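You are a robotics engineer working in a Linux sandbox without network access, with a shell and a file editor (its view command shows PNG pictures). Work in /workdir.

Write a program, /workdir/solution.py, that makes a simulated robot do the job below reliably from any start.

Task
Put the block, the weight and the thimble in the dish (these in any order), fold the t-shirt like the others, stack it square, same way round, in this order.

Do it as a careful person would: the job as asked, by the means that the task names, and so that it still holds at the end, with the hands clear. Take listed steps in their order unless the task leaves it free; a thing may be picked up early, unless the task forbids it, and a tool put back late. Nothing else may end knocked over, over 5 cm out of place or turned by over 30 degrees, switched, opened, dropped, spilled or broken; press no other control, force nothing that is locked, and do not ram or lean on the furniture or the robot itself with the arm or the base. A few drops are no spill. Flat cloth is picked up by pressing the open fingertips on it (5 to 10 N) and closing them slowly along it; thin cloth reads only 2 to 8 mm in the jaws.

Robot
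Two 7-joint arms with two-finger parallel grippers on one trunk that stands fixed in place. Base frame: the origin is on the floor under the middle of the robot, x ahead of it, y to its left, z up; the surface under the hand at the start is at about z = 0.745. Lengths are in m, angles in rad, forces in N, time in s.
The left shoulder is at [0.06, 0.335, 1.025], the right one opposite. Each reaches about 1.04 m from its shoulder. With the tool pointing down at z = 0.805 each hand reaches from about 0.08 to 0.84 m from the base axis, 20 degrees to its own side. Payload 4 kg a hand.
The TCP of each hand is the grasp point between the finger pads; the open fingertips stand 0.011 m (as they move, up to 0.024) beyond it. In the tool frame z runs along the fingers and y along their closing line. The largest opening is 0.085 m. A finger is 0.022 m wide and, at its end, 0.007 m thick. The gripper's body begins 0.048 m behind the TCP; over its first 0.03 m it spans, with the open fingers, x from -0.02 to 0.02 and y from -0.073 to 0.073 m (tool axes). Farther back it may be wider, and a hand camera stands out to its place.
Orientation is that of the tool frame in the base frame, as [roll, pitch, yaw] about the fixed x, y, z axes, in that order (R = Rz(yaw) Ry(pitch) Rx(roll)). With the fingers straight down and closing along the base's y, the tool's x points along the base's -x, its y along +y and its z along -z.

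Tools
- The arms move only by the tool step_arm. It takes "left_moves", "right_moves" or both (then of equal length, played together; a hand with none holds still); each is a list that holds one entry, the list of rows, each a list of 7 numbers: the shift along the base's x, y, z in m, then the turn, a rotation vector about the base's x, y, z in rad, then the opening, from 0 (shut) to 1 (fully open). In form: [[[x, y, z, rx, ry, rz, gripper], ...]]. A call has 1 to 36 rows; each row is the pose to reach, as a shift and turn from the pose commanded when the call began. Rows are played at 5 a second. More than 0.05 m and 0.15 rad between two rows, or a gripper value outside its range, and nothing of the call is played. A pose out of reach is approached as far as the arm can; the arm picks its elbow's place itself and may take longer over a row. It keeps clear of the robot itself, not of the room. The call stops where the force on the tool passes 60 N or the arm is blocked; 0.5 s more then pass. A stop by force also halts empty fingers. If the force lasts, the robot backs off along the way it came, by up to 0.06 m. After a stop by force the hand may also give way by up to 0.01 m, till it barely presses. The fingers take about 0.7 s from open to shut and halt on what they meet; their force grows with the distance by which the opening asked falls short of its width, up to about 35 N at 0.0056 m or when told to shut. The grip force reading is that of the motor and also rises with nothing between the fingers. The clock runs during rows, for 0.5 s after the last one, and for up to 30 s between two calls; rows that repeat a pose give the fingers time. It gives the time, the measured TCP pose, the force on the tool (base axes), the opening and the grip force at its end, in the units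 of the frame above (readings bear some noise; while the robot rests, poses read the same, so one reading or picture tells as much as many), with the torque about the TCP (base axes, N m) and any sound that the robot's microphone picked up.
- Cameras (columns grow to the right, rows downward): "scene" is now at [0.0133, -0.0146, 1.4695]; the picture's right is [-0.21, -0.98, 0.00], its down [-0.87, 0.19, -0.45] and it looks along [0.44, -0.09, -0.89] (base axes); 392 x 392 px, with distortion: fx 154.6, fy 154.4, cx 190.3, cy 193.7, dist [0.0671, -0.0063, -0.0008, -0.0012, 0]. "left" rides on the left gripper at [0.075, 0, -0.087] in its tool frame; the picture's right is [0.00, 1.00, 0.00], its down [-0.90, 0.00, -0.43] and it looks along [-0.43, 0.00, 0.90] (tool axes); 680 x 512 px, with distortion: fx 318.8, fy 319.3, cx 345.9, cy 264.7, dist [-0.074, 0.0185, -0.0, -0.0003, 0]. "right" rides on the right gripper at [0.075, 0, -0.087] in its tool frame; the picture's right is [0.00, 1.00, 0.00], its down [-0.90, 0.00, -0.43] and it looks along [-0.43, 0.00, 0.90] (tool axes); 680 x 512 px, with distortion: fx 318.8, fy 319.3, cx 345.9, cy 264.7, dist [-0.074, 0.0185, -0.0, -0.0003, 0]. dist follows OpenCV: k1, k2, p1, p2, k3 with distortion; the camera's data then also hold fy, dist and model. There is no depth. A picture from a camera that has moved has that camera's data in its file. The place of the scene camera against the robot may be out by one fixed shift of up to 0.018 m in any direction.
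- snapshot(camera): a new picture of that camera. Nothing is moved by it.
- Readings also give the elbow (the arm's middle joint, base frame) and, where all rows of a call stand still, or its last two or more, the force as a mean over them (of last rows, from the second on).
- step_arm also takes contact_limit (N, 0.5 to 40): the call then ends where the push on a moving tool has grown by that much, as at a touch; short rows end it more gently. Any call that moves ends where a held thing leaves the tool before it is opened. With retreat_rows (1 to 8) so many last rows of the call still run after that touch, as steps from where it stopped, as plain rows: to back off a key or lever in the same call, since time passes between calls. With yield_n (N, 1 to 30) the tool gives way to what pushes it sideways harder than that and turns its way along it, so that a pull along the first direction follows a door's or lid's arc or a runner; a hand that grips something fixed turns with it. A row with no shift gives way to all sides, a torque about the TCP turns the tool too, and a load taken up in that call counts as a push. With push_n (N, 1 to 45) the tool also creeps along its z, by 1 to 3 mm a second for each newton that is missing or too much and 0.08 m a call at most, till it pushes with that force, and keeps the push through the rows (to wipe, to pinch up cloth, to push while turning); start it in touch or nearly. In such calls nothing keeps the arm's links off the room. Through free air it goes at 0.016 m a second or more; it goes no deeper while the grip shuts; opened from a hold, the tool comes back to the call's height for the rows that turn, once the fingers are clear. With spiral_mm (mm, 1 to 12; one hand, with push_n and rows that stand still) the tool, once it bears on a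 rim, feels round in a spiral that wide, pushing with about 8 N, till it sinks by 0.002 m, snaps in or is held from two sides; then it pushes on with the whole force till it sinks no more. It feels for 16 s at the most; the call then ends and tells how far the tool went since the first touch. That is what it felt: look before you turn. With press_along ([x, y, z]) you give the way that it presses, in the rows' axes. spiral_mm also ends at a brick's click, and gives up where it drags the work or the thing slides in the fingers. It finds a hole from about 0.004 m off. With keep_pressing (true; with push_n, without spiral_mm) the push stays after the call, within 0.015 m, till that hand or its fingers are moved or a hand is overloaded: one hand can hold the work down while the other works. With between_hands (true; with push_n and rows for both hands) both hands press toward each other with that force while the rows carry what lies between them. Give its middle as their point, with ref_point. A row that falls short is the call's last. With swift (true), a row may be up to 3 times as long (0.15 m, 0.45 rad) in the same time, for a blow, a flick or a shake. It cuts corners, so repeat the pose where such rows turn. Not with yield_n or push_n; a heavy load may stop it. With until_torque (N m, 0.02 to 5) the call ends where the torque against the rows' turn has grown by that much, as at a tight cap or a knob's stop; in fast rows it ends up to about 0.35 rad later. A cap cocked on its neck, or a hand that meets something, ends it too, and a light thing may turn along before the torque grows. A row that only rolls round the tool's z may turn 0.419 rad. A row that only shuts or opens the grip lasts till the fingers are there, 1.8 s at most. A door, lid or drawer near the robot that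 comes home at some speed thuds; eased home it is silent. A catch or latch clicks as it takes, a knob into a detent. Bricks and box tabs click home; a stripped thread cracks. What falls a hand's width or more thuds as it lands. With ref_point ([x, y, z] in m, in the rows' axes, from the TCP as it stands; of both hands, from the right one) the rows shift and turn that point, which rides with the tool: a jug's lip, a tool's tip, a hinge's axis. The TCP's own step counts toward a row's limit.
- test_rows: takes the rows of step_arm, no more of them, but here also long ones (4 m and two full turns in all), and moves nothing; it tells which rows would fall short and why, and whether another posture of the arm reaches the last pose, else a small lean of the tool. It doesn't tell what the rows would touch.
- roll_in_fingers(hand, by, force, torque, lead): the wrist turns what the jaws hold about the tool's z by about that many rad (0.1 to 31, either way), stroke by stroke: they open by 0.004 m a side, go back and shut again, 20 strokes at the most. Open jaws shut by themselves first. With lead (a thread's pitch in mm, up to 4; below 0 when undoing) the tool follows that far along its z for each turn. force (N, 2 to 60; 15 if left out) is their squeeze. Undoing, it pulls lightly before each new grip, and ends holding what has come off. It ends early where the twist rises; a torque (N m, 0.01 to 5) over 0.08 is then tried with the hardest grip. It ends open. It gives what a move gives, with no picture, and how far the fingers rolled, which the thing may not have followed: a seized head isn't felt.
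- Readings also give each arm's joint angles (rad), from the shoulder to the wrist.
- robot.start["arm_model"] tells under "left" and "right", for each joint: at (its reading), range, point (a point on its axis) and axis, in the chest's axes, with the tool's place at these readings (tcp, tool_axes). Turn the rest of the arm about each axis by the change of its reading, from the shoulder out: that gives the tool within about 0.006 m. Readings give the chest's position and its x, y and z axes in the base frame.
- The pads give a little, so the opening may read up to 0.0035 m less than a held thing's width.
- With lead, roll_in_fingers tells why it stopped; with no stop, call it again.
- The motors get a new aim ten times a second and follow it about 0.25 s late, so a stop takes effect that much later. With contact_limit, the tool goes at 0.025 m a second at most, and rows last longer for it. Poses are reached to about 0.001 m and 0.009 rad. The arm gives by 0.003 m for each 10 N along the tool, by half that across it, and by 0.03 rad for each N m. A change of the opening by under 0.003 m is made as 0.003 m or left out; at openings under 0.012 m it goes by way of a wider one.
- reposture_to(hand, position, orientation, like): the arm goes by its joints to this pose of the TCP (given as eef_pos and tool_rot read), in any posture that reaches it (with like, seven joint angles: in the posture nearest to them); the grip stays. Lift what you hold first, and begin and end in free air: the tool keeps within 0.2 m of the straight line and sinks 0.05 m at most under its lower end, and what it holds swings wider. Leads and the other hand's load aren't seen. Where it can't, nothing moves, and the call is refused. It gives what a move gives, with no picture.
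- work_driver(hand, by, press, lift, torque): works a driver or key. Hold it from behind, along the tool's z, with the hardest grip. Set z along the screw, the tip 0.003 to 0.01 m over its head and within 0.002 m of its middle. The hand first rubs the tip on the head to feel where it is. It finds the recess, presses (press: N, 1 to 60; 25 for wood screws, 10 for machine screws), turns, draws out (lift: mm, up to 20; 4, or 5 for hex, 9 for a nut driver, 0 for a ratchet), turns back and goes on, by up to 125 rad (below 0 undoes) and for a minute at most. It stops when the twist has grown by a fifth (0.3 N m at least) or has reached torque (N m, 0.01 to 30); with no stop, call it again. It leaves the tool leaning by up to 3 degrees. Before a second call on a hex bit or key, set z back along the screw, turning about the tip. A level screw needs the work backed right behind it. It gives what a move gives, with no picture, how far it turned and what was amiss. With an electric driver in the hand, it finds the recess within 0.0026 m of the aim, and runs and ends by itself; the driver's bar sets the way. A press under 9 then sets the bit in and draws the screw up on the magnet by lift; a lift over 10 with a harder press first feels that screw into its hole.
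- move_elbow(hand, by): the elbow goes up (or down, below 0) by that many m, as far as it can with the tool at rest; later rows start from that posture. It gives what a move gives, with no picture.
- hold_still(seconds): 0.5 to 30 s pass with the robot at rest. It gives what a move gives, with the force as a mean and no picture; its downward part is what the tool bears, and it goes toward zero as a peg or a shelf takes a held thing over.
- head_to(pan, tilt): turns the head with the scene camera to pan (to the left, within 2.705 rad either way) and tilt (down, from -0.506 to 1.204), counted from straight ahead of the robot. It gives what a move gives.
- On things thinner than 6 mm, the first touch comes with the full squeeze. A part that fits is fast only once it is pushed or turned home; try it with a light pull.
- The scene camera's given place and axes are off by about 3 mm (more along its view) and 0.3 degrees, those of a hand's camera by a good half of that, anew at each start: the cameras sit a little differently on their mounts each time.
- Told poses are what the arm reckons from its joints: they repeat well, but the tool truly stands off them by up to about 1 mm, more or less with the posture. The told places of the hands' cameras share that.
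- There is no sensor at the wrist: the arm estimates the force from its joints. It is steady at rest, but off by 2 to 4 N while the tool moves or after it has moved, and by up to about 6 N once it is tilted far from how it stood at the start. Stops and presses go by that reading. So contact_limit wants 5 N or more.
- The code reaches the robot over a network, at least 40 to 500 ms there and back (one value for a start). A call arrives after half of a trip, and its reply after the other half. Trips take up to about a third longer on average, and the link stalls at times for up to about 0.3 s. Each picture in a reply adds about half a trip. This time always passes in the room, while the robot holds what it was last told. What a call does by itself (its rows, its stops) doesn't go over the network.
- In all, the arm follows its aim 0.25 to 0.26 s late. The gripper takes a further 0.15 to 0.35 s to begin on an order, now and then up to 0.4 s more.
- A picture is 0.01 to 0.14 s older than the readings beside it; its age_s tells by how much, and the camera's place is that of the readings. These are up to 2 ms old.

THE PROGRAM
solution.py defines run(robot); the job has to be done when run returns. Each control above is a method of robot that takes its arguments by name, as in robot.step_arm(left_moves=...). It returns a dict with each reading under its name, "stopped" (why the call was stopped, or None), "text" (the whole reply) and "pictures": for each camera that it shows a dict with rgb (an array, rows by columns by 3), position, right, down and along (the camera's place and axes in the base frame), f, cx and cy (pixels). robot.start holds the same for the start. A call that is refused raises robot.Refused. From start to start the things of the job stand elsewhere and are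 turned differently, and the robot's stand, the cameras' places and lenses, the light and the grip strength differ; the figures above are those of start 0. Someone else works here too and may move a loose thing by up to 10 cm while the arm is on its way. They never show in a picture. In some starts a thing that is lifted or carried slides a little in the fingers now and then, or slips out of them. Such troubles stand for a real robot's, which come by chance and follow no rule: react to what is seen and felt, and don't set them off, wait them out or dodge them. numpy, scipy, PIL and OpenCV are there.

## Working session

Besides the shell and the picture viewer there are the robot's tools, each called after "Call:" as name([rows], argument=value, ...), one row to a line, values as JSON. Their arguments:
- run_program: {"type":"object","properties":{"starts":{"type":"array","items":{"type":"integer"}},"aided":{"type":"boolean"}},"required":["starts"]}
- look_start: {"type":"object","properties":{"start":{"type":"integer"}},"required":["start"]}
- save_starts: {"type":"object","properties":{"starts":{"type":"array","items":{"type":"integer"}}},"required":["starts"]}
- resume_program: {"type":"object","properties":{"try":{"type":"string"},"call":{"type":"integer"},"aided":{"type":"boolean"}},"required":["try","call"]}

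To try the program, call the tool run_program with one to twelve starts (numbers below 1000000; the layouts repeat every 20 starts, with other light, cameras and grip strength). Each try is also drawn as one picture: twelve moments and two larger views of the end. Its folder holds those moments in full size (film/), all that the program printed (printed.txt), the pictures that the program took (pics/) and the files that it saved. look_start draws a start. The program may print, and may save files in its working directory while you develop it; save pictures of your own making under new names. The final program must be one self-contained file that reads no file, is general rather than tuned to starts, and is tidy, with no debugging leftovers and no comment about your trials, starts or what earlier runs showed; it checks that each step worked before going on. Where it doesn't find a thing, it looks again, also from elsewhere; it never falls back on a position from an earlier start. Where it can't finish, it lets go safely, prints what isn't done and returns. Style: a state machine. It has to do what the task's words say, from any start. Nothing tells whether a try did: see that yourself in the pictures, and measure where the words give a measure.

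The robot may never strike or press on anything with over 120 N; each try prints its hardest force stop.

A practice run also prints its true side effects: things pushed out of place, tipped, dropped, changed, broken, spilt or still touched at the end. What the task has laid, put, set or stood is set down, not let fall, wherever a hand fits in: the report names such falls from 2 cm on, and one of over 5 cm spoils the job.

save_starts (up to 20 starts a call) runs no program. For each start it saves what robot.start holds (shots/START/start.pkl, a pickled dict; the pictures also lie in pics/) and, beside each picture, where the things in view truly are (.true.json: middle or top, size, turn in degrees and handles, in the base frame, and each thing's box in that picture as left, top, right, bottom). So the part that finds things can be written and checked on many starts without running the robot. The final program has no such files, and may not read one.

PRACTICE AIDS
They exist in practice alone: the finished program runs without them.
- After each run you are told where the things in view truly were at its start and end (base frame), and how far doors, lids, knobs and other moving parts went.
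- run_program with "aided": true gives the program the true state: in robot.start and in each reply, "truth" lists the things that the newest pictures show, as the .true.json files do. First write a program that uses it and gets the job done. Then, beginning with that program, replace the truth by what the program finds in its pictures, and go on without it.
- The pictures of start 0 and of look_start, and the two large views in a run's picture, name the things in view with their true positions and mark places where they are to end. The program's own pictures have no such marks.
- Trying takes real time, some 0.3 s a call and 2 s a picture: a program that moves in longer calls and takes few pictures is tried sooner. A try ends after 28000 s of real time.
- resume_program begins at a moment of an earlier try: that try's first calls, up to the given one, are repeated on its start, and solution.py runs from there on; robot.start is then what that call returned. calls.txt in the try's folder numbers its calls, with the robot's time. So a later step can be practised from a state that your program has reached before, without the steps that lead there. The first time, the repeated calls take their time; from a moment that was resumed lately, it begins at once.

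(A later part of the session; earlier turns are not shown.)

```bash
cd /workdir; sed -n 1,700p dev/core.py
```

```text
"""Clear the t-shirt into the dish, fold it, and stack it on the pile.

The shirt lies face down with its collar away from the robot.  Both sides are
folded in and the hem is brought up to the collar.  The packet is then turned
half round on the table, taken up by its fold with both hands, and drawn over
the pile's far edge, which leaves it face up with the collar away from the robot.

The job is a state machine (class Job):
    survey -> seek_dish -> clear_thing (once a thing) -> check_dish -> fold_left -> shift_shirt
    -> fold_right -> fold_half -> turn_packet -> ease_pile -> stack -> leave_packet -> check_stack

Lengths are in metres and angles in degrees; places are in the base frame.
"""
from collections import Counter
from contextlib import suppress
from dataclasses import dataclass, replace

import cv2
import numpy as np
from scipy.spatial.transform import Rotation

SIDE = {"left": 1, "right": -1}
OTHER = {"left": "right", "right": "left"}
SHOULDER = {hand: np.array([0.06, 0.335 * sign, 1.025]) for hand, sign in SIDE.items()}
TIP_BEYOND_TCP = 0.024
TIP_BEYOND_WRIST = 0.333
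WRIST_NEAR, WRIST_FAR = 0.285, 0.718     # comfortable distances of a wrist from its shoulder
SHOULDER_ROOM = 0.21                     # and from the other one, seen from above
MOST_STRAIN = 0.011
OPEN = 0.085
FINGER_WIDTH = 0.022
FINGERS_DOWN = Rotation.from_matrix(np.diag([-1.0, 1.0, -1.0]))

TABLE = 0.745
CLOTH = TABLE + 0.004
RIM = TABLE + 0.02
RIM_WIDTH = 0.006
PILE_TOP = TABLE + 0.042
CLEAR = TABLE + 0.11                     # fingertips at this height pass over everything
FOLDED_LENGTH, FOLDED_WIDTH = 0.225, 0.178


class Trouble(Exception):
    """A step did not work.  Its state is tried again, or else the earlier state `redo`."""

    def __init__(self, reason, redo=None):
        super().__init__(reason)
        self.redo = redo


class Stuck(Trouble):
    """An empty hand did not get to where it was sent."""


class Unfinished(Exception):
    """The job cannot be taken further."""


# ---------------------------------------------------------------- geometry

def unit(angle):
    return np.array([np.cos(np.radians(angle)), np.sin(np.radians(angle))])


def azimuth(vector):
    return float(np.degrees(np.arctan2(vector[1], vector[0])))


def nearest_angle(angle, near, period=360):
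    return near + (angle - near + period / 2) % period - period / 2


def at_height(xy, z):
    return np.array([xy[0], xy[1], z], float)


def swing(lean):
    """The turn that makes downward fingers lean along the vector `lean`, by its length."""
    return Rotation.from_rotvec(np.radians(lean) @ [[0, -1, 0], [1, 0, 0]])


@dataclass(frozen=True)
class Aim:
    """A hand's pose: where its shut fingertips meet, its yaw, its lean and its opening.

    The jaws close along the azimuth yaw + 90; the camera is on the side yaw + 180.
    """
    tip: np.ndarray
    yaw: float
    lean: np.ndarray
    gap: float

    @staticmethod
    def upright(xy, z, yaw, gap=OPEN):
        return Aim(at_height(xy, z), yaw, np.zeros(2), gap)

    @property
    def rotation(self):
        return swing(self.lean) * Rotation.from_euler("z", self.yaw, degrees=True) * FINGERS_DOWN

    @property
    def axes(self):
        return self.rotation.as_matrix().T

    @property
    def tcp(self):
        return self.tip - TIP_BEYOND_TCP * self.axes[2]

    @property
    def wrist(self):
        return self.tip - TIP_BEYOND_WRIST * self.axes[2]

    def with_rotation(self, rotation):
        along = rotation.as_matrix()[:, 2]
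        lean = unit(azimuth(along)) * np.degrees(np.arccos(np.clip(-along[2], -1, 1)))
        yaw = azimuth((swing(lean).inv() * rotation * FINGERS_DOWN.inv()).as_matrix()[:, 0])
        return replace(self, yaw=nearest_angle(yaw, self.yaw), lean=lean)

    def tipped(self, toward, angle):
        return self.with_rotation(swing(unit(toward) * angle) * self.rotation)

    def shifted(self, xy=(0, 0), z=0.0, **changes):
        return replace(self, tip=self.tip + at_height(xy, z), **changes)

    def backed_off(self, distance):
        return replace(self, tip=self.tip - distance * self.axes[2])

    def on_corner(self):
        """The same pose, moved so that the fingertips' lowest corner is where `tip` was."""
        across = self.axes[0] * -np.sign(self.axes[0][2])
        share = min(1.0, abs(across[2]) / 0.2)
        return replace(self, tip=self.tip - FINGER_WIDTH / 2 * across * [share, share, 1])

    def toward(self, other, share):
        return Aim(*(a + share * (b - a) for a, b in zip(vars(self).values(), vars(other).values())))


def strain(hand, wrists):
    """How far wrists at these places lie outside the arm's comfortable room; negative inside."""
    reach = np.linalg.norm(wrists - SHOULDER[hand], axis=-1)
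    room = np.linalg.norm((wrists - SHOULDER[OTHER[hand]])[..., :2], axis=-1)
    return np.maximum.reduce([WRIST_NEAR - reach, reach - WRIST_FAR, SHOULDER_ROOM - room])


def reachable(hand, aim):
    """The aim, with the least added lean at which the hand can reach it."""
    if strain(hand, aim.wrist) <= MOST_STRAIN + 0.001:
        return aim
    outward = azimuth(aim.tip - SHOULDER[hand])
    ways = unit(outward + np.array([0, 180, 30, -30, 150, -150, 60, -60, 120, -120, 90, -90])).T
    leans = np.concatenate([ways * angle for angle in range(1, 81)])
    fits = strain(hand, aim.tip - TIP_BEYOND_WRIST * swing(leans).apply(aim.axes[2])) <= 0
    if not fits.any():
        raise Trouble(f"a place is out of the {hand} hand's reach")
    return aim.with_rotation(swing(leans[fits.argmax()]) * aim.rotation)


def yaw_for(hand, xy, closing):
    """The yaw that closes the jaws along `closing` and leaves the wrist room to roll."""
    outward = azimuth(np.asarray(xy)[:2] - SHOULDER[hand][:2])
    return nearest_angle(closing + 90, outward + 105 * SIDE[hand], 180)


def edge_aim(hand, tip, heading, yaw, inward, pitch, gap=0.0):
    """A hand on a cloth edge that runs across `heading`, leaning in toward the other hand."""
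    return Aim(tip, heading + yaw, unit(heading - 90 * SIDE[hand]) * inward, gap).tipped(heading, pitch)


def edge_leans(hand, tip, heading, inward, pitch):
    """The leans nearest to (inward, pitch) at which `tip` is within reach, or None."""
    inwards, pitches = np.meshgrid(inward + np.arange(-10.0, 38), np.arange(-35.0, 91))
    i, p = np.radians(inwards)[..., None], np.radians(pitches)[..., None]
    along = (np.cos(i) * (np.sin(p) * at_height(unit(heading), 0) - np.cos(p) * [0, 0, 1])
             + np.sin(i) * at_height(unit(heading - 90 * SIDE[hand]), 0))
    strains = strain(hand, tip - TIP_BEYOND_WRIST * along)
    cost = (2 * (inwards - inward)) ** 2 + (pitches - pitch) ** 2 + (4000 * np.maximum(strains, 0)) ** 2
    cost[strains > MOST_STRAIN] = np.inf
    best = np.unravel_index(cost.argmin(), cost.shape)
    return (inwards[best], pitches[best]) if np.isfinite(cost[best]) else None


@dataclass(frozen=True)
class EdgeHold:
    """A cloth edge held between both hands."""
    half_span: float
    yaw: dict
    inward: dict

    def tip(self, hand, middle, z, heading):
        corner = FINGER_WIDTH / 2 * np.sin(np.radians(self.inward[hand]))
        return at_height(middle + unit(heading + 90) * SIDE[hand] * self.half_span, z + corner)

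    def reaches(self, middle, z, heading):
        return all(edge_leans(hand, self.tip(hand, middle, z, heading), heading, self.inward[hand], 0)
                   for hand in SIDE)

    def paths(self, stations, right_stations=None):
        """Both hands' aims for the stations (middle, height, heading, pitch) of the edge."""
        paths = {hand: [] for hand in SIDE}
        for pair in zip(stations, right_stations or stations):
            pitch = pair[0][3]
            for hand, (middle, z, heading, _) in zip(SIDE, pair):
                tip = self.tip(hand, middle, z, heading)
                leans = edge_leans(hand, tip, heading, self.inward[hand], pitch)
                if leans is None:
                    raise Trouble(f"the cloth would be out of the {hand} hand's reach")
                pitch = min(leans[1], 60)
                paths[hand].append(edge_aim(hand, tip, heading, self.yaw[hand], *leans))
        return paths


@dataclass(frozen=True)
class Patch:
    """A rectangle on the table; `length` lies along `heading`."""
    centre: np.ndarray
    heading: float
    length: float
    width: float

    @staticmethod
    def around(points, heading=None):
        """The least rectangle around the points: along `heading`, or else along its long side."""
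        centre, (a, b), angle = cv2.minAreaRect(points.astype(np.float32))
        if heading is None:
            best = nearest_angle(angle if a > b else angle + 90, 0, 180)
        else:
            best = nearest_angle(angle, heading, 90)
        if abs(nearest_angle(best - angle, 0, 180)) > 45:
            a, b = b, a
        return Patch(np.array(centre), best, a, b)

    @property
    def ahead(self):
        return unit(self.heading)

    @property
    def aside(self):
        return unit(self.heading + 90)

    def point(self, along, across=0.0):
        return self.centre + along * self.ahead + across * self.aside

    def turned(self, angle, about):
        """The rectangle turned about the point on its axis that lies `about` ahead of its centre."""
        return replace(self, centre=self.point(about) - about * unit(self.heading + angle),
                       heading=self.heading + angle)

    def local(self, points):
        return (points - self.centre) @ np.column_stack([self.ahead, self.aside])

    def distance(self, points):
        """How far the points lie outside; negative inside."""
        return (np.abs(self.local(points)) - [self.length / 2, self.width / 2]).max(axis=-1)


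# ---------------------------------------------------------------- pictures

class View:
    """A picture with its camera, balanced so that the table is grey."""

    def __init__(self, picture, white, aim=None):
        self.picture = picture
        self.rgb = picture["rgb"].astype(np.float32) / white.astype(np.float32)
        self.free = np.ones(self.rgb.shape[:2], np.uint8)
        if aim is not None:
            self.hide_gripper(aim)

    @staticmethod
    def table_colour(picture):
        rgb = picture["rgb"].reshape(-1, 3).astype(float)
        bright = rgb.max(axis=1)
        grey = (np.ptp(rgb, axis=1) < 0.22 * bright) & (bright > 0.6 * np.percentile(bright, 90))
        return np.median(rgb[grey], axis=0) if grey.mean() > 0.03 else np.full(3, 200.0)

    def project(self, points):
        pic = self.picture
        x, y, z = ((points - pic["position"]) @ np.asarray(pic[axis]) for axis in ("right", "down", "along"))
        z = np.maximum(z, 1e-3)
        x, y = x / z, y / z
        shrink = 2.5 / np.maximum(np.hypot(x, y), 2.5)
        x, y = x * shrink, y * shrink
        k1, k2, p1, p2, k3 = pic.get("dist", np.zeros(5))
        r2 = x * x + y * y
        radial = 1 + r2 * (k1 + r2 * (k2 + r2 * k3))
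        u = x * radial + 2 * p1 * x * y + p2 * (r2 + 2 * x * x)
        v = y * radial + p1 * (r2 + 2 * y * y) + 2 * p2 * x * y
        return np.stack([pic["f"] * u + pic["cx"], pic.get("fy", pic["f"]) * v + pic["cy"]], axis=-1)

    def hide_gripper(self, aim):
        inner, end = aim.gap / 2 - 0.003, finger_end(aim.gap) + 0.004
        pad = [(0.014, inner, end), (0.014, inner + 0.016, end), (0.014, inner, -0.03),
               (0.016, inner + 0.026, -0.015)]
        links = [(0.014, inner, -0.022), (0.016, inner + 0.026, -0.012), (0.021, 0.08, -0.05),
                 (0.023, 0.08, -0.08), (0.023, min(inner, 0.004), -0.075)]
        body = [(0.024, 0.045, -0.052), (0.024, 0, -0.052), (0.04, 0.045, -0.08), (0.04, 0, -0.08)]
        for part in (pad, links, body):
            for sign in (1, -1):
                corners = np.array([(x * flip, y * sign, z) for x, y, z in part for flip in (1, -1)])
                pixels = self.project(aim.tcp + corners @ aim.axes).astype(np.int32)
                cv2.fillConvexPoly(self.free, cv2.convexHull(pixels), 0)


def finger_end(gap):
    """How far the fingertips stand beyond the TCP; they swing back as the jaws open."""
    link = 0.0572
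    return TIP_BEYOND_TCP - link + np.sqrt(link ** 2 - (gap / 2 - 0.005) ** 2)


class Plan:
    """A square of a level plane as a view shows it, drawn as if from straight above."""

    def __init__(self, view, centre, z, reach, cell=0.0015):
        steps = np.arange(-reach, reach, cell)
        self.cell = cell
        self.xy = np.asarray(centre)[:2] + np.stack(np.meshgrid(steps, steps, indexing="ij"), axis=-1)
        pixels = view.project(np.dstack([self.xy, np.full(self.xy.shape[:2], z)])).astype(np.float32)
        self.seen = cv2.remap(view.free, pixels, None, cv2.INTER_NEAREST) > 0
        rgb = cv2.remap(view.rgb, pixels, None, cv2.INTER_LINEAR, borderMode=cv2.BORDER_REPLICATE)
        red, green, blue = cv2.split(cv2.GaussianBlur(rgb, (0, 0), 0.7))
        self.bright = np.maximum.reduce([red, green, blue]) + 0.02
        self.yellowness = (np.minimum(red, green) - blue) / self.bright
        self.warmth = (red - blue) / self.bright
        self.cloth = self.seen & (self.yellowness > 0.27)
        self.teal = self.seen & ((np.minimum(green, blue) - red) / self.bright > 0.2)
        self.colourless = self.seen & (np.abs(self.warmth) < 0.25) & (self.yellowness < 0.2) & ~self.teal

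    def disc(self, diameter):
        size = 2 * int(round(diameter / self.cell / 2)) + 1
        return cv2.getStructuringElement(cv2.MORPH_ELLIPSE, (size, size))

    def blobs(self, mask, thinnest, least, most=np.inf):
        """The mask's parts with areas in the range, holes filled and thin bits dropped, largest first."""
        mask = cv2.morphologyEx(mask.astype(np.uint8), cv2.MORPH_OPEN, self.disc(thinnest))
        contours, hierarchy = cv2.findContours(mask, cv2.RETR_CCOMP, cv2.CHAIN_APPROX_SIMPLE)
        parts = []
        for index, contour in enumerate(contours):
            if hierarchy[0, index, 3] < 0 and least <= cv2.contourArea(contour) * self.cell ** 2 <= most:
                parts.append(cv2.drawContours(np.zeros_like(mask), [contour], 0, 1, cv2.FILLED) > 0)
        return sorted(parts, key=lambda part: -part.sum())

    def ring(self, part, width):
        return (cv2.dilate(part.astype(np.uint8), self.disc(2 * width)) > 0) & ~part

    def whole(self, part):
        return self.seen[self.ring(part, 0.003)].mean() > 0.97

    def cloth_at(self, xy, least=0.012):
        """The piece of cloth that lies nearest to xy."""
        parts = self.blobs(self.cloth, 0.003, least)
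        if not parts:
            raise Trouble("no cloth is in sight")
        return min(parts, key=lambda part: np.linalg.norm(self.xy[part] - xy, axis=1).min())


def fit_edge(points, origin, outward, span):
    """The line through the outermost points within `span` to either side of origin.

    Returns its point level with origin and the azimuth of its outward normal.
< truncated lines 359-405 >
... - seam) @ unit(outward) > 0.015]
        if len(sleeve) < 0.025 * len(points):
            return None
        upper, lower = extreme(sleeve, heading + 70 * sign), extreme(sleeve, heading + 165 * sign)
        cuff, cuff_outward = fit_edge(sleeve, (upper + lower) / 2, azimuth(upper - lower) + 90 * sign, 0.03)
        return Flank(corner, heading, cuff, cuff_outward)


def collar_offset(points, patch):
    """How far the collar lies to the left of the patch's axis, from its two points at the far end."""
    along, across = patch.local(points).T
    outline = np.zeros((1, 301))
    np.maximum.at(outline[0], np.clip(np.round(across * 1000).astype(int) + 150, 0, 300), along)
    peaks = cv2.morphologyEx(cv2.blur(outline, (3, 1)), cv2.MORPH_TOPHAT, np.ones((1, 25)))[0]
    height, middle = max((min(peaks[middle - half], peaks[middle + half]), middle)
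                         for middle in range(105, 196) for half in range(44, 60))
    return (middle - 150) / 1000 if height > 0.0015 else None


def find_block(view, near):
    plan = Plan(view, near, TABLE + 0.024, 0.3)
    wood = plan.seen & (plan.warmth > 0.17) & (plan.yellowness > 0.05) & (plan.yellowness < 0.33)
    for part in plan.blobs(wood & (plan.warmth < 0.56), 0.016, 0.004, 0.013):
        patch = Patch.around(plan.xy[part])
        if 0.12 < patch.length < 0.2 and 0.035 < patch.width < 0.085 and plan.whole(part):
            yield patch


def find_weight(view, near):
    """A dark round spot; where shadows make that too large, only darker or greyer parts count."""
    plan = Plan(view, near, TABLE + 0.009, 0.3)
    shade = plan.bright / np.percentile(plan.bright[plan.seen], 70)
    darks = [(shade < 0.3) | ((shade < darkest) & (plan.yellowness < 0.25)) for darkest in (0.66, 0.52, 0.4)]
    for dark in darks + [darks[1] & (plan.warmth < 0.2)]:
        found = False
        for part in plan.blobs(dark & plan.seen & ~plan.teal, 0.009, 0.0009, 0.004):
            patch = Patch.around(plan.xy[part])
            on_table = (plan.teal | (shade > 0.45))[plan.ring(part, 0.015)].mean() > 0.6
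            if 0.033 < patch.width < 0.06 and patch.length < 0.085 and on_table and plan.whole(part):
                depth = cv2.distanceTransform(part.astype(np.uint8), cv2.DIST_L2, cv2.DIST_MASK_PRECISE)
                found = True
                yield Patch(plan.xy[depth > 0.9 * depth.max()].mean(axis=0), 0.0, 0.044, 0.044)
        if found:
            return


def find_thimble(view, near):
    found = list(thimble_on_colour(view, near))
    return found + [patch for patch in thimble_on_table(view, near)
                    if all(other.distance(patch.centre) > 0.01 for other in found)]


def thimble_on_colour(view, near):
    """Its sides mirror the cloth or the dish, but its top is bright and colourless."""
    plan = Plan(view, near, TABLE + 0.024, 0.25, 0.001)
    level = np.percentile(plan.bright[plan.seen], 50)
    for part in plan.blobs(plan.colourless, 0.004, 0.00003, 0.0007):
        ring = plan.ring(part, 0.008)
        shine = plan.bright[part].max()
        if shine > 0.7 * level and plan.seen[ring].all() and (plan.cloth | plan.teal)[ring].mean() > 0.6:
            top = part & (plan.bright > 0.6 * shine)
            yield Patch(plan.xy[top].mean(axis=0), 0.0, 0.021, 0.021)


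def thimble_on_table(view, near):
    """On the bare table it is a small patch of sharp edges that run in all directions."""
    plan = Plan(view, near, TABLE + 0.014, 0.2, 0.001)
    level = np.percentile(plan.bright[plan.seen], 70)
    usable = plan.seen & (np.abs(plan.warmth) < 0.4) & ~plan.cloth & ~plan.teal
    for part in plan.blobs(plan.bright < 0.4 * level, 0.006, 0.0005):
        usable &= ~(part | plan.ring(part, 0.004))
    usable = cv2.erode(usable.astype(np.uint8), plan.disc(0.004))
    light = np.log(cv2.GaussianBlur(plan.bright, (0, 0), 0.8))
    slopes = [cv2.Sobel(light, cv2.CV_32F, *order, scale=1 / 8) * usable for order in ((1, 0), (0, 1))]
    weight = 1 / np.maximum(np.hypot(*slopes), 0.06)
    xx, xy, yy = (cv2.GaussianBlur(a * b * weight, (0, 0), 7)
                  for a, b in ((slopes[0], slopes[0]), slopes, (slopes[1], slopes[1])))
    edges = (xx + yy) / 2 - np.hypot((xx - yy) / 2, xy)
    for row, column in np.argwhere((edges > 0.009) & (edges == cv2.dilate(edges, plan.disc(0.04)))):
        away = np.linalg.norm(plan.xy - plan.xy[row, column], axis=-1)
        ring = (away > 0.022) & (away < 0.034)
        ground = plan.cloth | plan.teal | (plan.colourless & (plan.bright > 0.55 * level))
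        if plan.seen[away < 0.02].all() and ground[ring].mean() > 0.84 and usable[away < 0.008].mean() > 0.6:
            spot = (away < 0.015) & (edges > 0.6 * edges[row, column])
            yield Patch(plan.xy[spot].mean(axis=0), 0.0, 0.021, 0.021)


def find_dish(view, near):
    plan = Plan(view, near, TABLE + 0.017, 0.35, 0.002)
    teal = cv2.morphologyEx(plan.teal.astype(np.uint8), cv2.MORPH_CLOSE, plan.disc(0.02))
    for part in plan.blobs(teal, 0.006, 0.008):
        yield Patch.around(plan.xy[part]), plan.whole(part)


def refit_dish(view, dish):
    """Where a dish of known size lies, from as much of it as shows past the fingers and their load."""
    plan = Plan(view, dish.centre, TABLE + 0.017, 0.26, 0.002)
    bare = plan.seen & (np.abs(plan.warmth) < 0.12) & (plan.bright > 0.4)
    for part in plan.blobs(bare, 0.002, 0, 0.003):
        bare &= ~part
    evidence = plan.teal.astype(np.float32) - (bare | (plan.seen & (plan.yellowness > 0.38)))
    steps = plan.xy - plan.xy[len(plan.xy) // 2, len(plan.xy) // 2]
    margin = int((0.26 - 0.135) / plan.cell)
    fits = []
    for heading in dish.heading + np.arange(-30, 30.1, 1.5):
        stencil = replace(dish, centre=np.zeros(2), heading=heading).distance(steps[margin:-margin, margin:-margin])
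        scores = cv2.matchTemplate(evidence, np.clip(0.5 - stencil / plan.cell, 0, 1).astype(np.float32), cv2.TM_CCORR)
        row, column = np.unravel_index(scores.argmax(), scores.shape)
        shift = plan.cell * (np.array([row, column]) - margin)
        fits.append((scores.max(), replace(dish, centre=dish.centre + shift, heading=heading)))
    score, best = max(fits, key=lambda fit: fit[0])
    return best if score * plan.cell ** 2 > 0.004 else None


@dataclass(frozen=True)
class Thing:
    """A loose thing: how it is found, its size, how low it is gripped and its place in the dish."""
    name: str
    find: callable
    length: float
    width: float
    height: float
    tip_height: float
    slot: tuple

    @property
    def oblong(self):
        return self.length > 2 * self.width

    def at(self, centre, heading):
        return Patch(centre, heading, self.length, self.width)

    def axis(self, patch):
        """Points along its middle line."""
        return np.array([patch.point(share * (self.length - self.width)) for share in np.linspace(-0.5, 0.5, 5)])

    def finger_marks(self, centre, closing, gap):
        """Points under the two fingers, on their way in from that gap."""
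        outs = np.linspace(self.width / 2 + 0.003, gap / 2 + 0.009, 6)
        return np.array([centre + sign * out * unit(closing) + side * unit(closing + 90)
                         for sign in (1, -1) for out in outs for side in np.linspace(-0.5, 0.5, 5) * FINGER_WIDTH])


THINGS = (
    Thing("block", find_block, 0.15, 0.045, 0.035, TABLE + 0.009, (0.0, 0.022)),
    Thing("weight", find_weight, 0.044, 0.044, 0.036, TABLE + 0.006, (-0.04, -0.027)),
    Thing("thimble", find_thimble, 0.021, 0.021, 0.024, TABLE + 0.007, (0.05, -0.028)),
)


# ---------------------------------------------------------------- the robot

class Arms:
    """The two arms and their cameras."""

    def __init__(self, robot):
        self.robot = robot
        self.reading = robot.start
        self.yaw = {hand: self.wound_yaw(hand) for hand in SIDE}
        self.gap = {hand: min(OPEN, self.width(hand)) for hand in SIDE}
        self.white = {camera: View.table_colour(picture) for camera, picture in robot.start["pictures"].items()}

    def wound_yaw(self, hand):
        """The hand's yaw, roughly, counting the turns that its last joint is wound by."""
        forearm = azimuth(np.subtract(self.reading[f"{hand}_eef_pos"], self.reading[f"{hand}_elbow"]))
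        return forearm + SIDE[hand] * (180 - np.degrees(self.reading[f"{hand}_joint angles"][6]))

    def width(self, hand):
        return self.reading[f"{hand}_grip_width"]

    def now(self, hand):
        rotation = Rotation.from_euler("xyz", self.reading[f"{hand}_tool_rot"])
        tip = self.reading[f"{hand}_eef_pos"] + TIP_BEYOND_TCP * rotation.as_matrix()[:, 2]
        return Aim(tip, self.yaw[hand], np.zeros(2), self.gap[hand]).with_rotation(rotation)

    def view(self, camera):
        picture = self.robot.snapshot(camera=camera)["pictures"][camera]
        white = self.white.setdefault(camera, View.table_colour(picture))
        aim = replace(self.now(camera), gap=self.width(camera)) if camera in SIDE else None
        return View(picture, white, aim)

    def move(self, paths, step=0.04, rows=1, rest=0, **options):
        """Take the hands through their aims together.  Returns whether they got to the end."""
        plans = {hand: [self.now(hand)] for hand in paths}
        for index in range(max(map(len, paths.values()))):
            legs = {hand: (plans[hand][-1], reachable(hand, path[min(index, len(path) - 1)]))
                    for hand, path in paths.items()}
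            count = max(max(rows, np.linalg.norm(b.tip - a.tip) / step,
                            (abs(b.yaw - a.yaw) + np.linalg.norm(b.lean - a.lean)) / 8)
                        for a, b in legs.values())
            for hand, (a, b) in legs.items():
                plans[hand] += [a.toward(b, share) for share in np.linspace(0, 1, int(np.ceil(count)) + 1)[1:]]
        plans = {hand: plan + plan[-1:] * rest for hand, plan in plans.items()}
        for first in range(0, len(next(iter(plans.values()))) - 1, 36):
            if not self.play({hand: plan[first:first + 37] for hand, plan in plans.items()}, options):
                return False
        return True

    def play(self, plans, options):
        moves = {}
        for hand, (start, *aims) in plans.items():
            origin, back = start.tcp, start.rotation.inv()
            moves[f"{hand}_moves"] = [[[*map(float, aim.tcp - origin), *map(float, (aim.rotation * back).as_rotvec()),
                                       float(np.clip(aim.gap / OPEN, 0, 1))] for aim in aims]]
        self.reading = self.robot.step_arm(**moves, **options)
        arrived = not self.reading["stopped"]
        for hand, plan in plans.items():
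            reached = self.now(hand)
            nearest = min(plan, key=lambda aim: np.linalg.norm(aim.tip - reached.tip)
                          + 0.1 * (aim.rotation * reached.rotation.inv()).magnitude())
            self.yaw[hand], self.gap[hand] = nearest.yaw, plan[-1].gap
            arrived &= np.linalg.norm(reached.tip - plan[-1].tip) < (0.04 if "push_n" in options else 0.015)
        return arrived

    def go(self, paths, **how):
        """Move empty hands.  They stop once when they leave cloth that they pressed, so try twice."""
        if not (self.move(paths, **how) or self.move(paths, **how)):
            raise Stuck("a hand was stopped on its way")

    def travel(self, goals):
        """Bring empty hands to their goals, rising clear of the table first."""
        paths = {}
        for hand, goal in goals.items():
            now = self.now(hand)
            paths[hand] = [now.shifted(z=max(0.0, CLEAR - now.tip[2])),
                           goal.shifted(z=max(0.0, CLEAR - goal.tip[2])), goal]
        self.go(paths, rest=1)

    def reposture(self, hand, aim):
        """Go to the aim by the joints, in a posture like that of the start."""
        self.reading = self.robot.reposture_to(
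            hand=hand, position=aim.tcp.tolist(), orientation=aim.rotation.as_euler("xyz").tolist(),
            like=list(map(float, self.robot.start[f"{hand}_joint angles"])))
        self.yaw[hand] = self.wound_yaw(hand)

    def set_gap(self, gaps, rest=1):
        self.move({hand: [replace(self.now(hand), gap=gap)] for hand, gap in gaps.items()}, rest=rest)

    def press(self, hands, force):
        self.move({hand: [self.now(hand)] for hand in hands}, rows=5, push_n=force)

    def look_down(self, hand, xy, height, yaw):
        """A view in which the place xy lies in the middle of the part that the fingers leave free."""
        self.travel({hand: Aim.upright(xy + unit(yaw) * (0.05 - 0.2 * height), TABLE + height, yaw)})
        return self.view(hand)


@dataclass(frozen=True)
class Pinch:
    """A place on a cloth's edge, and the hand's pose for pinching it up."""
    edge: np.ndarray
    outward: float
    bite: float              # how far in from the edge the inner finger stands
    pose: Aim
    thinnest: float          # the least that the jaws read with all layers between them
    height: float = CLOTH

    @property
    def inner(self):
        return self.edge - self.bite * unit(self.outward)

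    @property
    def aim(self):
        middle = self.inner + self.pose.gap / 2 * unit(self.outward)
        return replace(self.pose, tip=at_height(middle, CLOTH)).on_corner()


class Laying:
    """The way of the packet, hanging by its fold from both hands, from the table onto the pile."""

    BITE = 0.042
    HOLD = EdgeHold(0.38 * FOLDED_WIDTH, {"left": 90, "right": -270}, {"left": 30, "right": 0})
    SHUT = replace(HOLD, half_span=0.058)        # the leaning fingers creep inward as they pinch
    LOWEST = PILE_TOP + FOLDED_LENGTH - BITE - 0.04

    def __init__(self, hold, packet, middle, pile):
        self.hold, self.packet, self.middle, self.pile = hold, packet, middle, pile
        self.beyond = pile.length / 2 + self.reach(pile, hold)
        self.high = PILE_TOP + packet.length - self.BITE + 0.04
        self.uneven = 0.005          # how much more of the cloth the leaning left hand bites off than the right

    @classmethod
    def reach(cls, pile, hold=SHUT):
        """How far past the pile's far edge the packet can be lowered, up to as far as is of use."""
        return next((past for past in np.arange(0.05, -0.12, -0.002)
                     if hold.reaches(pile.point(pile.length / 2 + past), cls.LOWEST, pile.heading)), -0.12)

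    def lift(self):
        packet = self.packet
        return self.hold.paths([(self.middle - back * packet.ahead, z, packet.heading, pitch) for back, z, pitch in (
            (0.03, TABLE + 0.075, -10), (0.06, TABLE + packet.length - self.BITE, 0), (0.06, self.high, 0))])

    def carry(self):
        start, end = self.middle - 0.06 * self.packet.ahead, self.pile.point(self.beyond)
        return self.hold.paths([(start + share * (end - start), self.high,
                                 self.packet.heading + share * (self.pile.heading - self.packet.heading), 30 * share)
```

```bash
cd /workdir; sed -n 700,1010p dev/core.py
```

```text
                                 self.packet.heading + share * (self.pile.heading - self.packet.heading), 30 * share)
                                for share in np.linspace(0, 1, 9)[1:]])

    def over_pile(self, numbers):
        """The paths through these stations, of which the first hangs high beyond the pile and the last lies on it."""
        sides = []
        for sign in SIDE.values():
            bite = self.BITE + sign * self.uneven / 2
            drop, far, end = self.packet.length - bite, self.pile.length / 2, bite - self.packet.length / 2 + 0.001
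            stations = [(self.beyond, drop + 0.04, 30), (self.beyond, drop - 0.022, 30),
                        (min(self.beyond, far - 0.008), drop - 0.037, 30),
                        (min(self.beyond, far - 0.058), drop - 0.062, 30),
                        (end + 0.082, 0.085, 25), (end + 0.042, 0.05, 20), (end, 0.028, 10)]
            sides.append([(self.pile.point(along), PILE_TOP + z, self.pile.heading, pitch)
                          for along, z, pitch in (stations[number] for number in numbers)])
        return self.hold.paths(*sides)

    def lower(self):
        return self.over_pile([1])

    def wipe(self):
        """The pile's far edge wipes the hanging halves flat as they are drawn over it."""
        return self.over_pile([2, 3, 4, 5, 6])

    def peel(self):
        return self.over_pile([5, 4, 3, 0])


# ---------------------------------------------------------------- the job

class Job:
    """The state machine.  Each state does one step, checks it, and names the next state."""

    TRIES = 6

    def __init__(self, robot):
        self.arms = Arms(robot)
        self.waiting = list(THINGS)
        self.folded = self.stacked = False
        self.places = {}
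        self.shirt = self.dish = self.pile = self.pile_home = self.body_width = None

    def not_done(self):
        return ([f"the {thing.name} is not in the dish" for thing in self.waiting]
                + ["the t-shirt is not folded"] * (not self.folded)
                + ["the t-shirt is not stacked square on the pile"] * (not self.stacked))

    def run(self, state):
        setbacks = Counter()
        while state is not None:
            try:
                state = state()
            except (Trouble, self.arms.robot.Refused) as trouble:
                print(f"{state.__name__}: {trouble}")
                step = state.__name__, len(self.waiting)
                setbacks[step] += 1
                if setbacks[step] == self.TRIES:
                    raise Unfinished(trouble) from trouble
                self.let_go()
                if isinstance(trouble, Stuck) and self.shirt:
                    self.untangle()
                state = getattr(trouble, "redo", None) or state

    def let_go(self):
        """Set down whatever is held, open, and rise."""
        arms = self.arms
        troubles = Trouble, arms.robot.Refused
        holding = [hand for hand in SIDE if arms.gap[hand] == 0 and arms.width(hand) > 0.0005]
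        if holding:
            with suppress(*troubles):
                arms.move({hand: [replace(arms.now(hand), tip=at_height(arms.now(hand).tip, CLOTH))]
                           for hand in holding}, step=0.01, contact_limit=6)
            with suppress(*troubles):
                arms.set_gap({hand: min(OPEN, arms.width(hand) + 0.02) for hand in holding})
        for hand in [*SIDE] * 2:
            now = arms.now(hand)
            if now.tip[2] < CLEAR - 0.01:
                with suppress(*troubles):
                    arms.move({hand: [now.shifted(z=CLEAR - now.tip[2])]})

    def parked(self, hand):
        """Out of the other arm's way: the left hand past the dish, the right one over the pile."""
        spot = np.array([0.4, self.shirt.centre[1] + (0.5 if hand == "left" else -0.4)])
        return Aim.upright(spot, TABLE + 0.24, azimuth(spot - SHOULDER[hand][:2]) + 60 * SIDE[hand])

    def park(self, hand):
        if np.linalg.norm(self.arms.now(hand).tip - self.parked(hand).tip) > 0.06:
            self.arms.travel({hand: self.parked(hand)})

    def untangle(self):
        """Part the arms, one at a time, and unwind one that is at the end of a joint."""
        for unwind in (False, True):
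            for hand in ("right", "left"):
                try:
                    self.park(hand)
                except Stuck:
                    if unwind:
                        with suppress(self.arms.robot.Refused):
                            self.arms.reposture(hand, self.parked(hand))

    # -- finding things

    def survey(self):
        """Find the shirt roughly, then the dish, the pile and the loose things from above it."""
        arms = self.arms
        for pan in (None, 0.0, -0.6, 0.6):
            if pan is not None:
                arms.travel({hand: Aim.upright((0.45, 0.35 * sign), 1.08, 30 * sign) for hand, sign in SIDE.items()})
                arms.robot.head_to(pan=pan, tilt=1.05)
            plans = [Plan(arms.view(camera), (0.6, 0), CLOTH, 0.8, 0.005) for camera in ("scene", *SIDE)]
            cloth = cv2.blur(np.any([plan.cloth for plan in plans], axis=0).astype(np.float32), (81, 81))
            if cloth.max() > 0.5:
                break
        else:
            raise Trouble("the t-shirt is not in sight")
        self.shirt = Patch(plans[0].xy[cloth > 0.97 * cloth.max()].mean(axis=0), 0.0, 0.44, 0.5)
        view = self.look_at_spread_shirt()[0]
        self.find_pile(view)
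        for thing in THINGS:
            if patch := self.sight(thing, view, self.shirt.centre):
                self.places[thing] = patch
        self.dish = next((dish for dish, _ in find_dish(view, self.shirt.point(0, 0.25))), None)
        return self.seek_dish

    def look_at_spread_shirt(self):
        """A view from high above, and the points that the shirt covers in it."""
        self.park("left")
        for _ in range(3):
            view = self.arms.look_down("right", self.shirt.point(-0.03), 0.36, -3)
            plan = Plan(view, self.shirt.centre, CLOTH - 0.001, 0.42)
            points = plan.xy[plan.cloth_at(self.shirt.centre, 0.05)]
            left, right = (extreme(points, self.shirt.heading + 135 * sign) for sign in (1, -1))
            heading = azimuth(left - right) - 90
            before, hem = self.shirt.centre, (left + right) / 2
            self.shirt = replace(self.shirt, centre=hem + unit(heading) * self.shirt.length / 2, heading=heading)
            if np.linalg.norm(self.shirt.centre - before) < 0.05:
                return view, points
        raise Trouble("the whole t-shirt does not come into view")

    def find_pile(self, view):
        plan = Plan(view, self.shirt.centre, TABLE + 0.03, 0.7, 0.003)
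        for part in plan.blobs(plan.cloth, 0.05, 0.012, 0.08):
            if self.shirt.distance(plan.xy[part].mean(axis=0)) > 0:
                self.pile = Patch.around(plan.xy[part], self.shirt.heading)
                return

    def look_at_dish(self, near):
        self.park("right")
        for offset in ((0, 0), (0, 0), (0.15, 0.1), (-0.05, 0.15), (0.25, -0.1)):
            view = self.arms.look_down("left", near + offset, 0.2, 90)
            for dish, whole in find_dish(view, near + offset):
                near = dish.centre
                if whole:
                    self.dish = dish
                    return view
        raise Trouble("the dish is not in sight")

    def others(self, thing):
        return {other: patch for other, patch in self.places.items() if other is not thing}

    def sight(self, thing, view, near):
        """The thing as the view shows it nearest to `near`, leaving out spots on the pile or on larger things."""
        taken = [patch for other, patch in self.others(thing).items() if other.width > 2 * thing.width]
        found = [patch for patch in thing.find(view, near)
                 if all(other.distance(patch.centre) > 0.005 for other in taken + [self.pile] if other)]
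        return min(found, key=lambda patch: np.linalg.norm(patch.centre - near), default=None)

    def search(self, thing):
        """Look for the thing where it was last, then from other places."""
        last = self.places.get(thing, self.shirt).centre
        spots = [last, self.dish.centre] + [self.shirt.point(*spot) for spot in (
            (0, 0), (-0.05, 0.18), (-0.05, -0.15), (0.15, 0.15), (0.15, -0.15), (-0.15, 0))]
        for spot in spots:
            hand = "left" if spot[1] > self.shirt.centre[1] - 0.03 else "right"
            self.park(OTHER[hand])
            patch = self.sight(thing, self.arms.look_down(hand, spot, 0.2, 70 * SIDE[hand]), spot)
            if patch:
                return patch
        raise Trouble(f"the {thing.name} is not in sight")

    # -- the loose things

    def room_to_rim(self, points):
        """How far the points keep from the dish's rim; negative if they reach over it."""
        outside = self.dish.distance(points.mean(axis=0)) > -RIM_WIDTH / 2
        return self.dish.distance(points).min() if outside else -self.dish.distance(points).max() - RIM_WIDTH

    def room(self, thing, points):
        """How far the points keep from the rim and the other things, counted up to a centimetre."""
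        return min(0.01, self.room_to_rim(points),
                   *(other.distance(points).min() for other in self.others(thing).values()))

    def in_dish(self, thing, patch, margin=-0.002):
        return self.dish.distance(thing.axis(patch)).max() < -margin - thing.width / 2

    def well_placed(self, thing, patch):
        """Whether the thing lies in the dish, clear of the rim, and leaves room for those to come."""
        strays = np.abs(self.dish.local(thing.axis(patch))[:, 1] - thing.slot[1]).max()
        in_the_way = thing.oblong and strays > 0.012 and len(self.waiting) > 1
        return self.in_dish(thing, patch, margin=0.22 * thing.width) and not in_the_way

    def free_slot(self, thing):
        """The thing's place in the dish, moved along it if something else lies there."""
        along, across = thing.slot

        def merit(shift):
            marks = thing.finger_marks(self.dish.point(along + shift, across), self.dish.heading, thing.width + 0.01)
            return self.room(thing, marks) - 0.01 * abs(shift)

        shifts = [0.0] if thing.oblong else [s for s in np.arange(-0.14, 0.14, 0.005) if abs(along + s) < 0.075]
        return along + max(shifts, key=merit), across

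    def plan_grip(self, thing, patch):
        """The place, closing line and opening that leave the fingers most room, and how low they may go."""
        closings = [patch.heading + 90] if thing.oblong else self.dish.heading + np.array([0, 30, -30, 60, -60, 90])
        grips = [(patch.centre + aside * unit(closing + 90), closing, thing.width + play)
                 for aside in (0, 0.004, -0.004) for play in (0.04, 0.028, 0.018) for closing in closings]
        grip = max(grips, key=lambda grip: self.room(thing, thing.finger_marks(*grip)) + 0.25 * grip[2]
                   - 0.5 * np.linalg.norm(grip[0] - patch.centre))
        over_rim = self.room_to_rim(thing.finger_marks(*grip)) < -0.002 and TABLE + thing.height > RIM + 0.01
        return *grip, RIM if over_rim else thing.tip_height

    def plan_carry(self, thing, patch):
        """The hand, and its poses at the thing and in the dish, with the least lean that reaches both."""
        spot, taking, gap, height = self.plan_grip(thing, patch)
        slot, leaving = self.dish.point(*self.free_slot(thing)), self.dish.heading + 90 * thing.oblong
        for angle in range(0, 36, 3):
            for hand in SIDE:
                yaws = yaw_for(hand, spot, taking), yaw_for(hand, slot, leaving)
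                for toward in range(0, 360, 30) if angle else [0]:
                    take, leave = (Aim(at_height(xy, height), yaw, unit(toward + yaw) * angle, 0.0)
                                   for xy, yaw in zip((spot, slot), yaws))
                    if all(strain(hand, aim.wrist + [0, 0, z]) <= 0 for aim in (take, leave) for z in (0, 0.05)):
                        lift = (thing.width / 2 + 0.007) * abs(take.axes[1][2]) + 0.011 * abs(take.axes[0][2])
                        return hand, take.shifted(z=lift, gap=gap), leave.shifted(z=lift)
        raise Trouble(f"the {thing.name} is out of reach")

    def approach(self, thing):
        """Bring open jaws over the thing, following it if it has been moved.  None if it needs no carrying."""
        patch = self.places.get(thing) or self.search(thing)
        for _ in range(5):
            self.places[thing] = patch
            hand, take, _ = self.plan_carry(thing, patch)
            self.park(OTHER[hand])
            self.arms.travel({hand: replace(take, gap=OPEN).backed_off(0.1)})
            view = self.arms.view(hand)
            if self.dish.distance(patch.centre) < 0.04:
                self.dish = refit_dish(view, self.dish) or self.dish
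            seen = self.sight(thing, view, patch.centre)
            settled = seen and np.linalg.norm(seen.centre - patch.centre) < 0.02 and (
                abs(nearest_angle(seen.heading - patch.heading, 0, 180)) < 15)
            patch = self.places[thing] = seen or self.search(thing)
            if self.well_placed(thing, patch):
                return None
            carry = self.plan_carry(thing, patch)
            if settled and carry[0] == hand:
                return carry
        raise Trouble(f"the {thing.name} does not stay where it was seen")

    def pick(self, thing, hand, take):
        """Grip the thing.  Returns by how much the fingers stayed higher than planned, as on the dish's rim."""
        arms = self.arms
        arms.go({hand: [take.backed_off(0.045)]}, rest=1)
        if not thing.oblong:
            before = self.places[thing].centre
            seen = self.sight(thing, arms.view(hand), before) or self.places[thing]
            if np.linalg.norm(seen.centre - before) > 0.02:
                raise Trouble(f"the {thing.name} is no longer under the hand")
            take = take.shifted((seen.centre - before) / 2)
        arms.move({hand: [take]}, step=0.01, contact_limit=10)
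        high = arms.now(hand).tip[2] - take.tip[2]
        if high > (0.02 if self.dish.distance(take.tip[:2]) < 0.05 else 0.006):
            raise Trouble(f"the fingers met something on their way down to the {thing.name}")
        arms.set_gap({hand: 0.0})
        if not 0.4 * thing.width < arms.width(hand) < thing.width + 0.012:
            raise Trouble(f"the jaws did not close on the {thing.name}")
        return high

    def carry(self, thing, hand, path, **how):
        arms = self.arms
        arrived = arms.move({hand: path}, **how)
        if arms.width(hand) < 0.4 * thing.width or "left the tool" in str(arms.reading["stopped"]):
            self.places[thing] = replace(self.places[thing], centre=arms.now(hand).tip[:2])
            raise Trouble(f"the {thing.name} slipped out of the fingers")
        if not arrived and "contact_limit" not in how:
            raise Trouble(f"the hand was stopped with the {thing.name} in it")

    def place(self, thing, hand, leave):
        """Carry the thing low, so that a slip does little harm, and set it down in the dish."""
        arms = self.arms
        way = np.linspace(arms.now(hand).tip[:2], leave.tip[:2], 30)
        lift = max([RIM - CLOTH + 0.014] + [other.height + 0.006 for other, patch in self.others(thing).items()
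                                            if patch.distance(way[2:-2]).min() < thing.length / 2])
        lifted = arms.now(hand).shifted(z=lift)
        path = [lifted, leave.shifted(z=lift)]
        slot = self.dish.local(leave.tip[:2])
        for _ in range(2):
            self.carry(thing, hand, path, step=0.03, rest=1)
            dish = refit_dish(arms.view(hand), self.dish)
            if dish is None:
                raise Trouble("the dish is not under the hand", redo=self.seek_dish)
            shift = dish.point(*slot) - leave.tip[:2]
            leave = leave.shifted(shift, yaw=leave.yaw + dish.heading - self.dish.heading)
            self.dish, path = dish, [leave.shifted(z=lift)]
            if np.linalg.norm(shift) < 0.015:
                break
        else:
            self.carry(thing, hand, [lifted], step=0.02)
            raise Trouble("the dish moves along with the hand", redo=self.seek_dish)
        self.carry(thing, hand, path, rest=1)
        self.carry(thing, hand, [leave.shifted(z=-0.006)], step=0.005, contact_limit=6)
```

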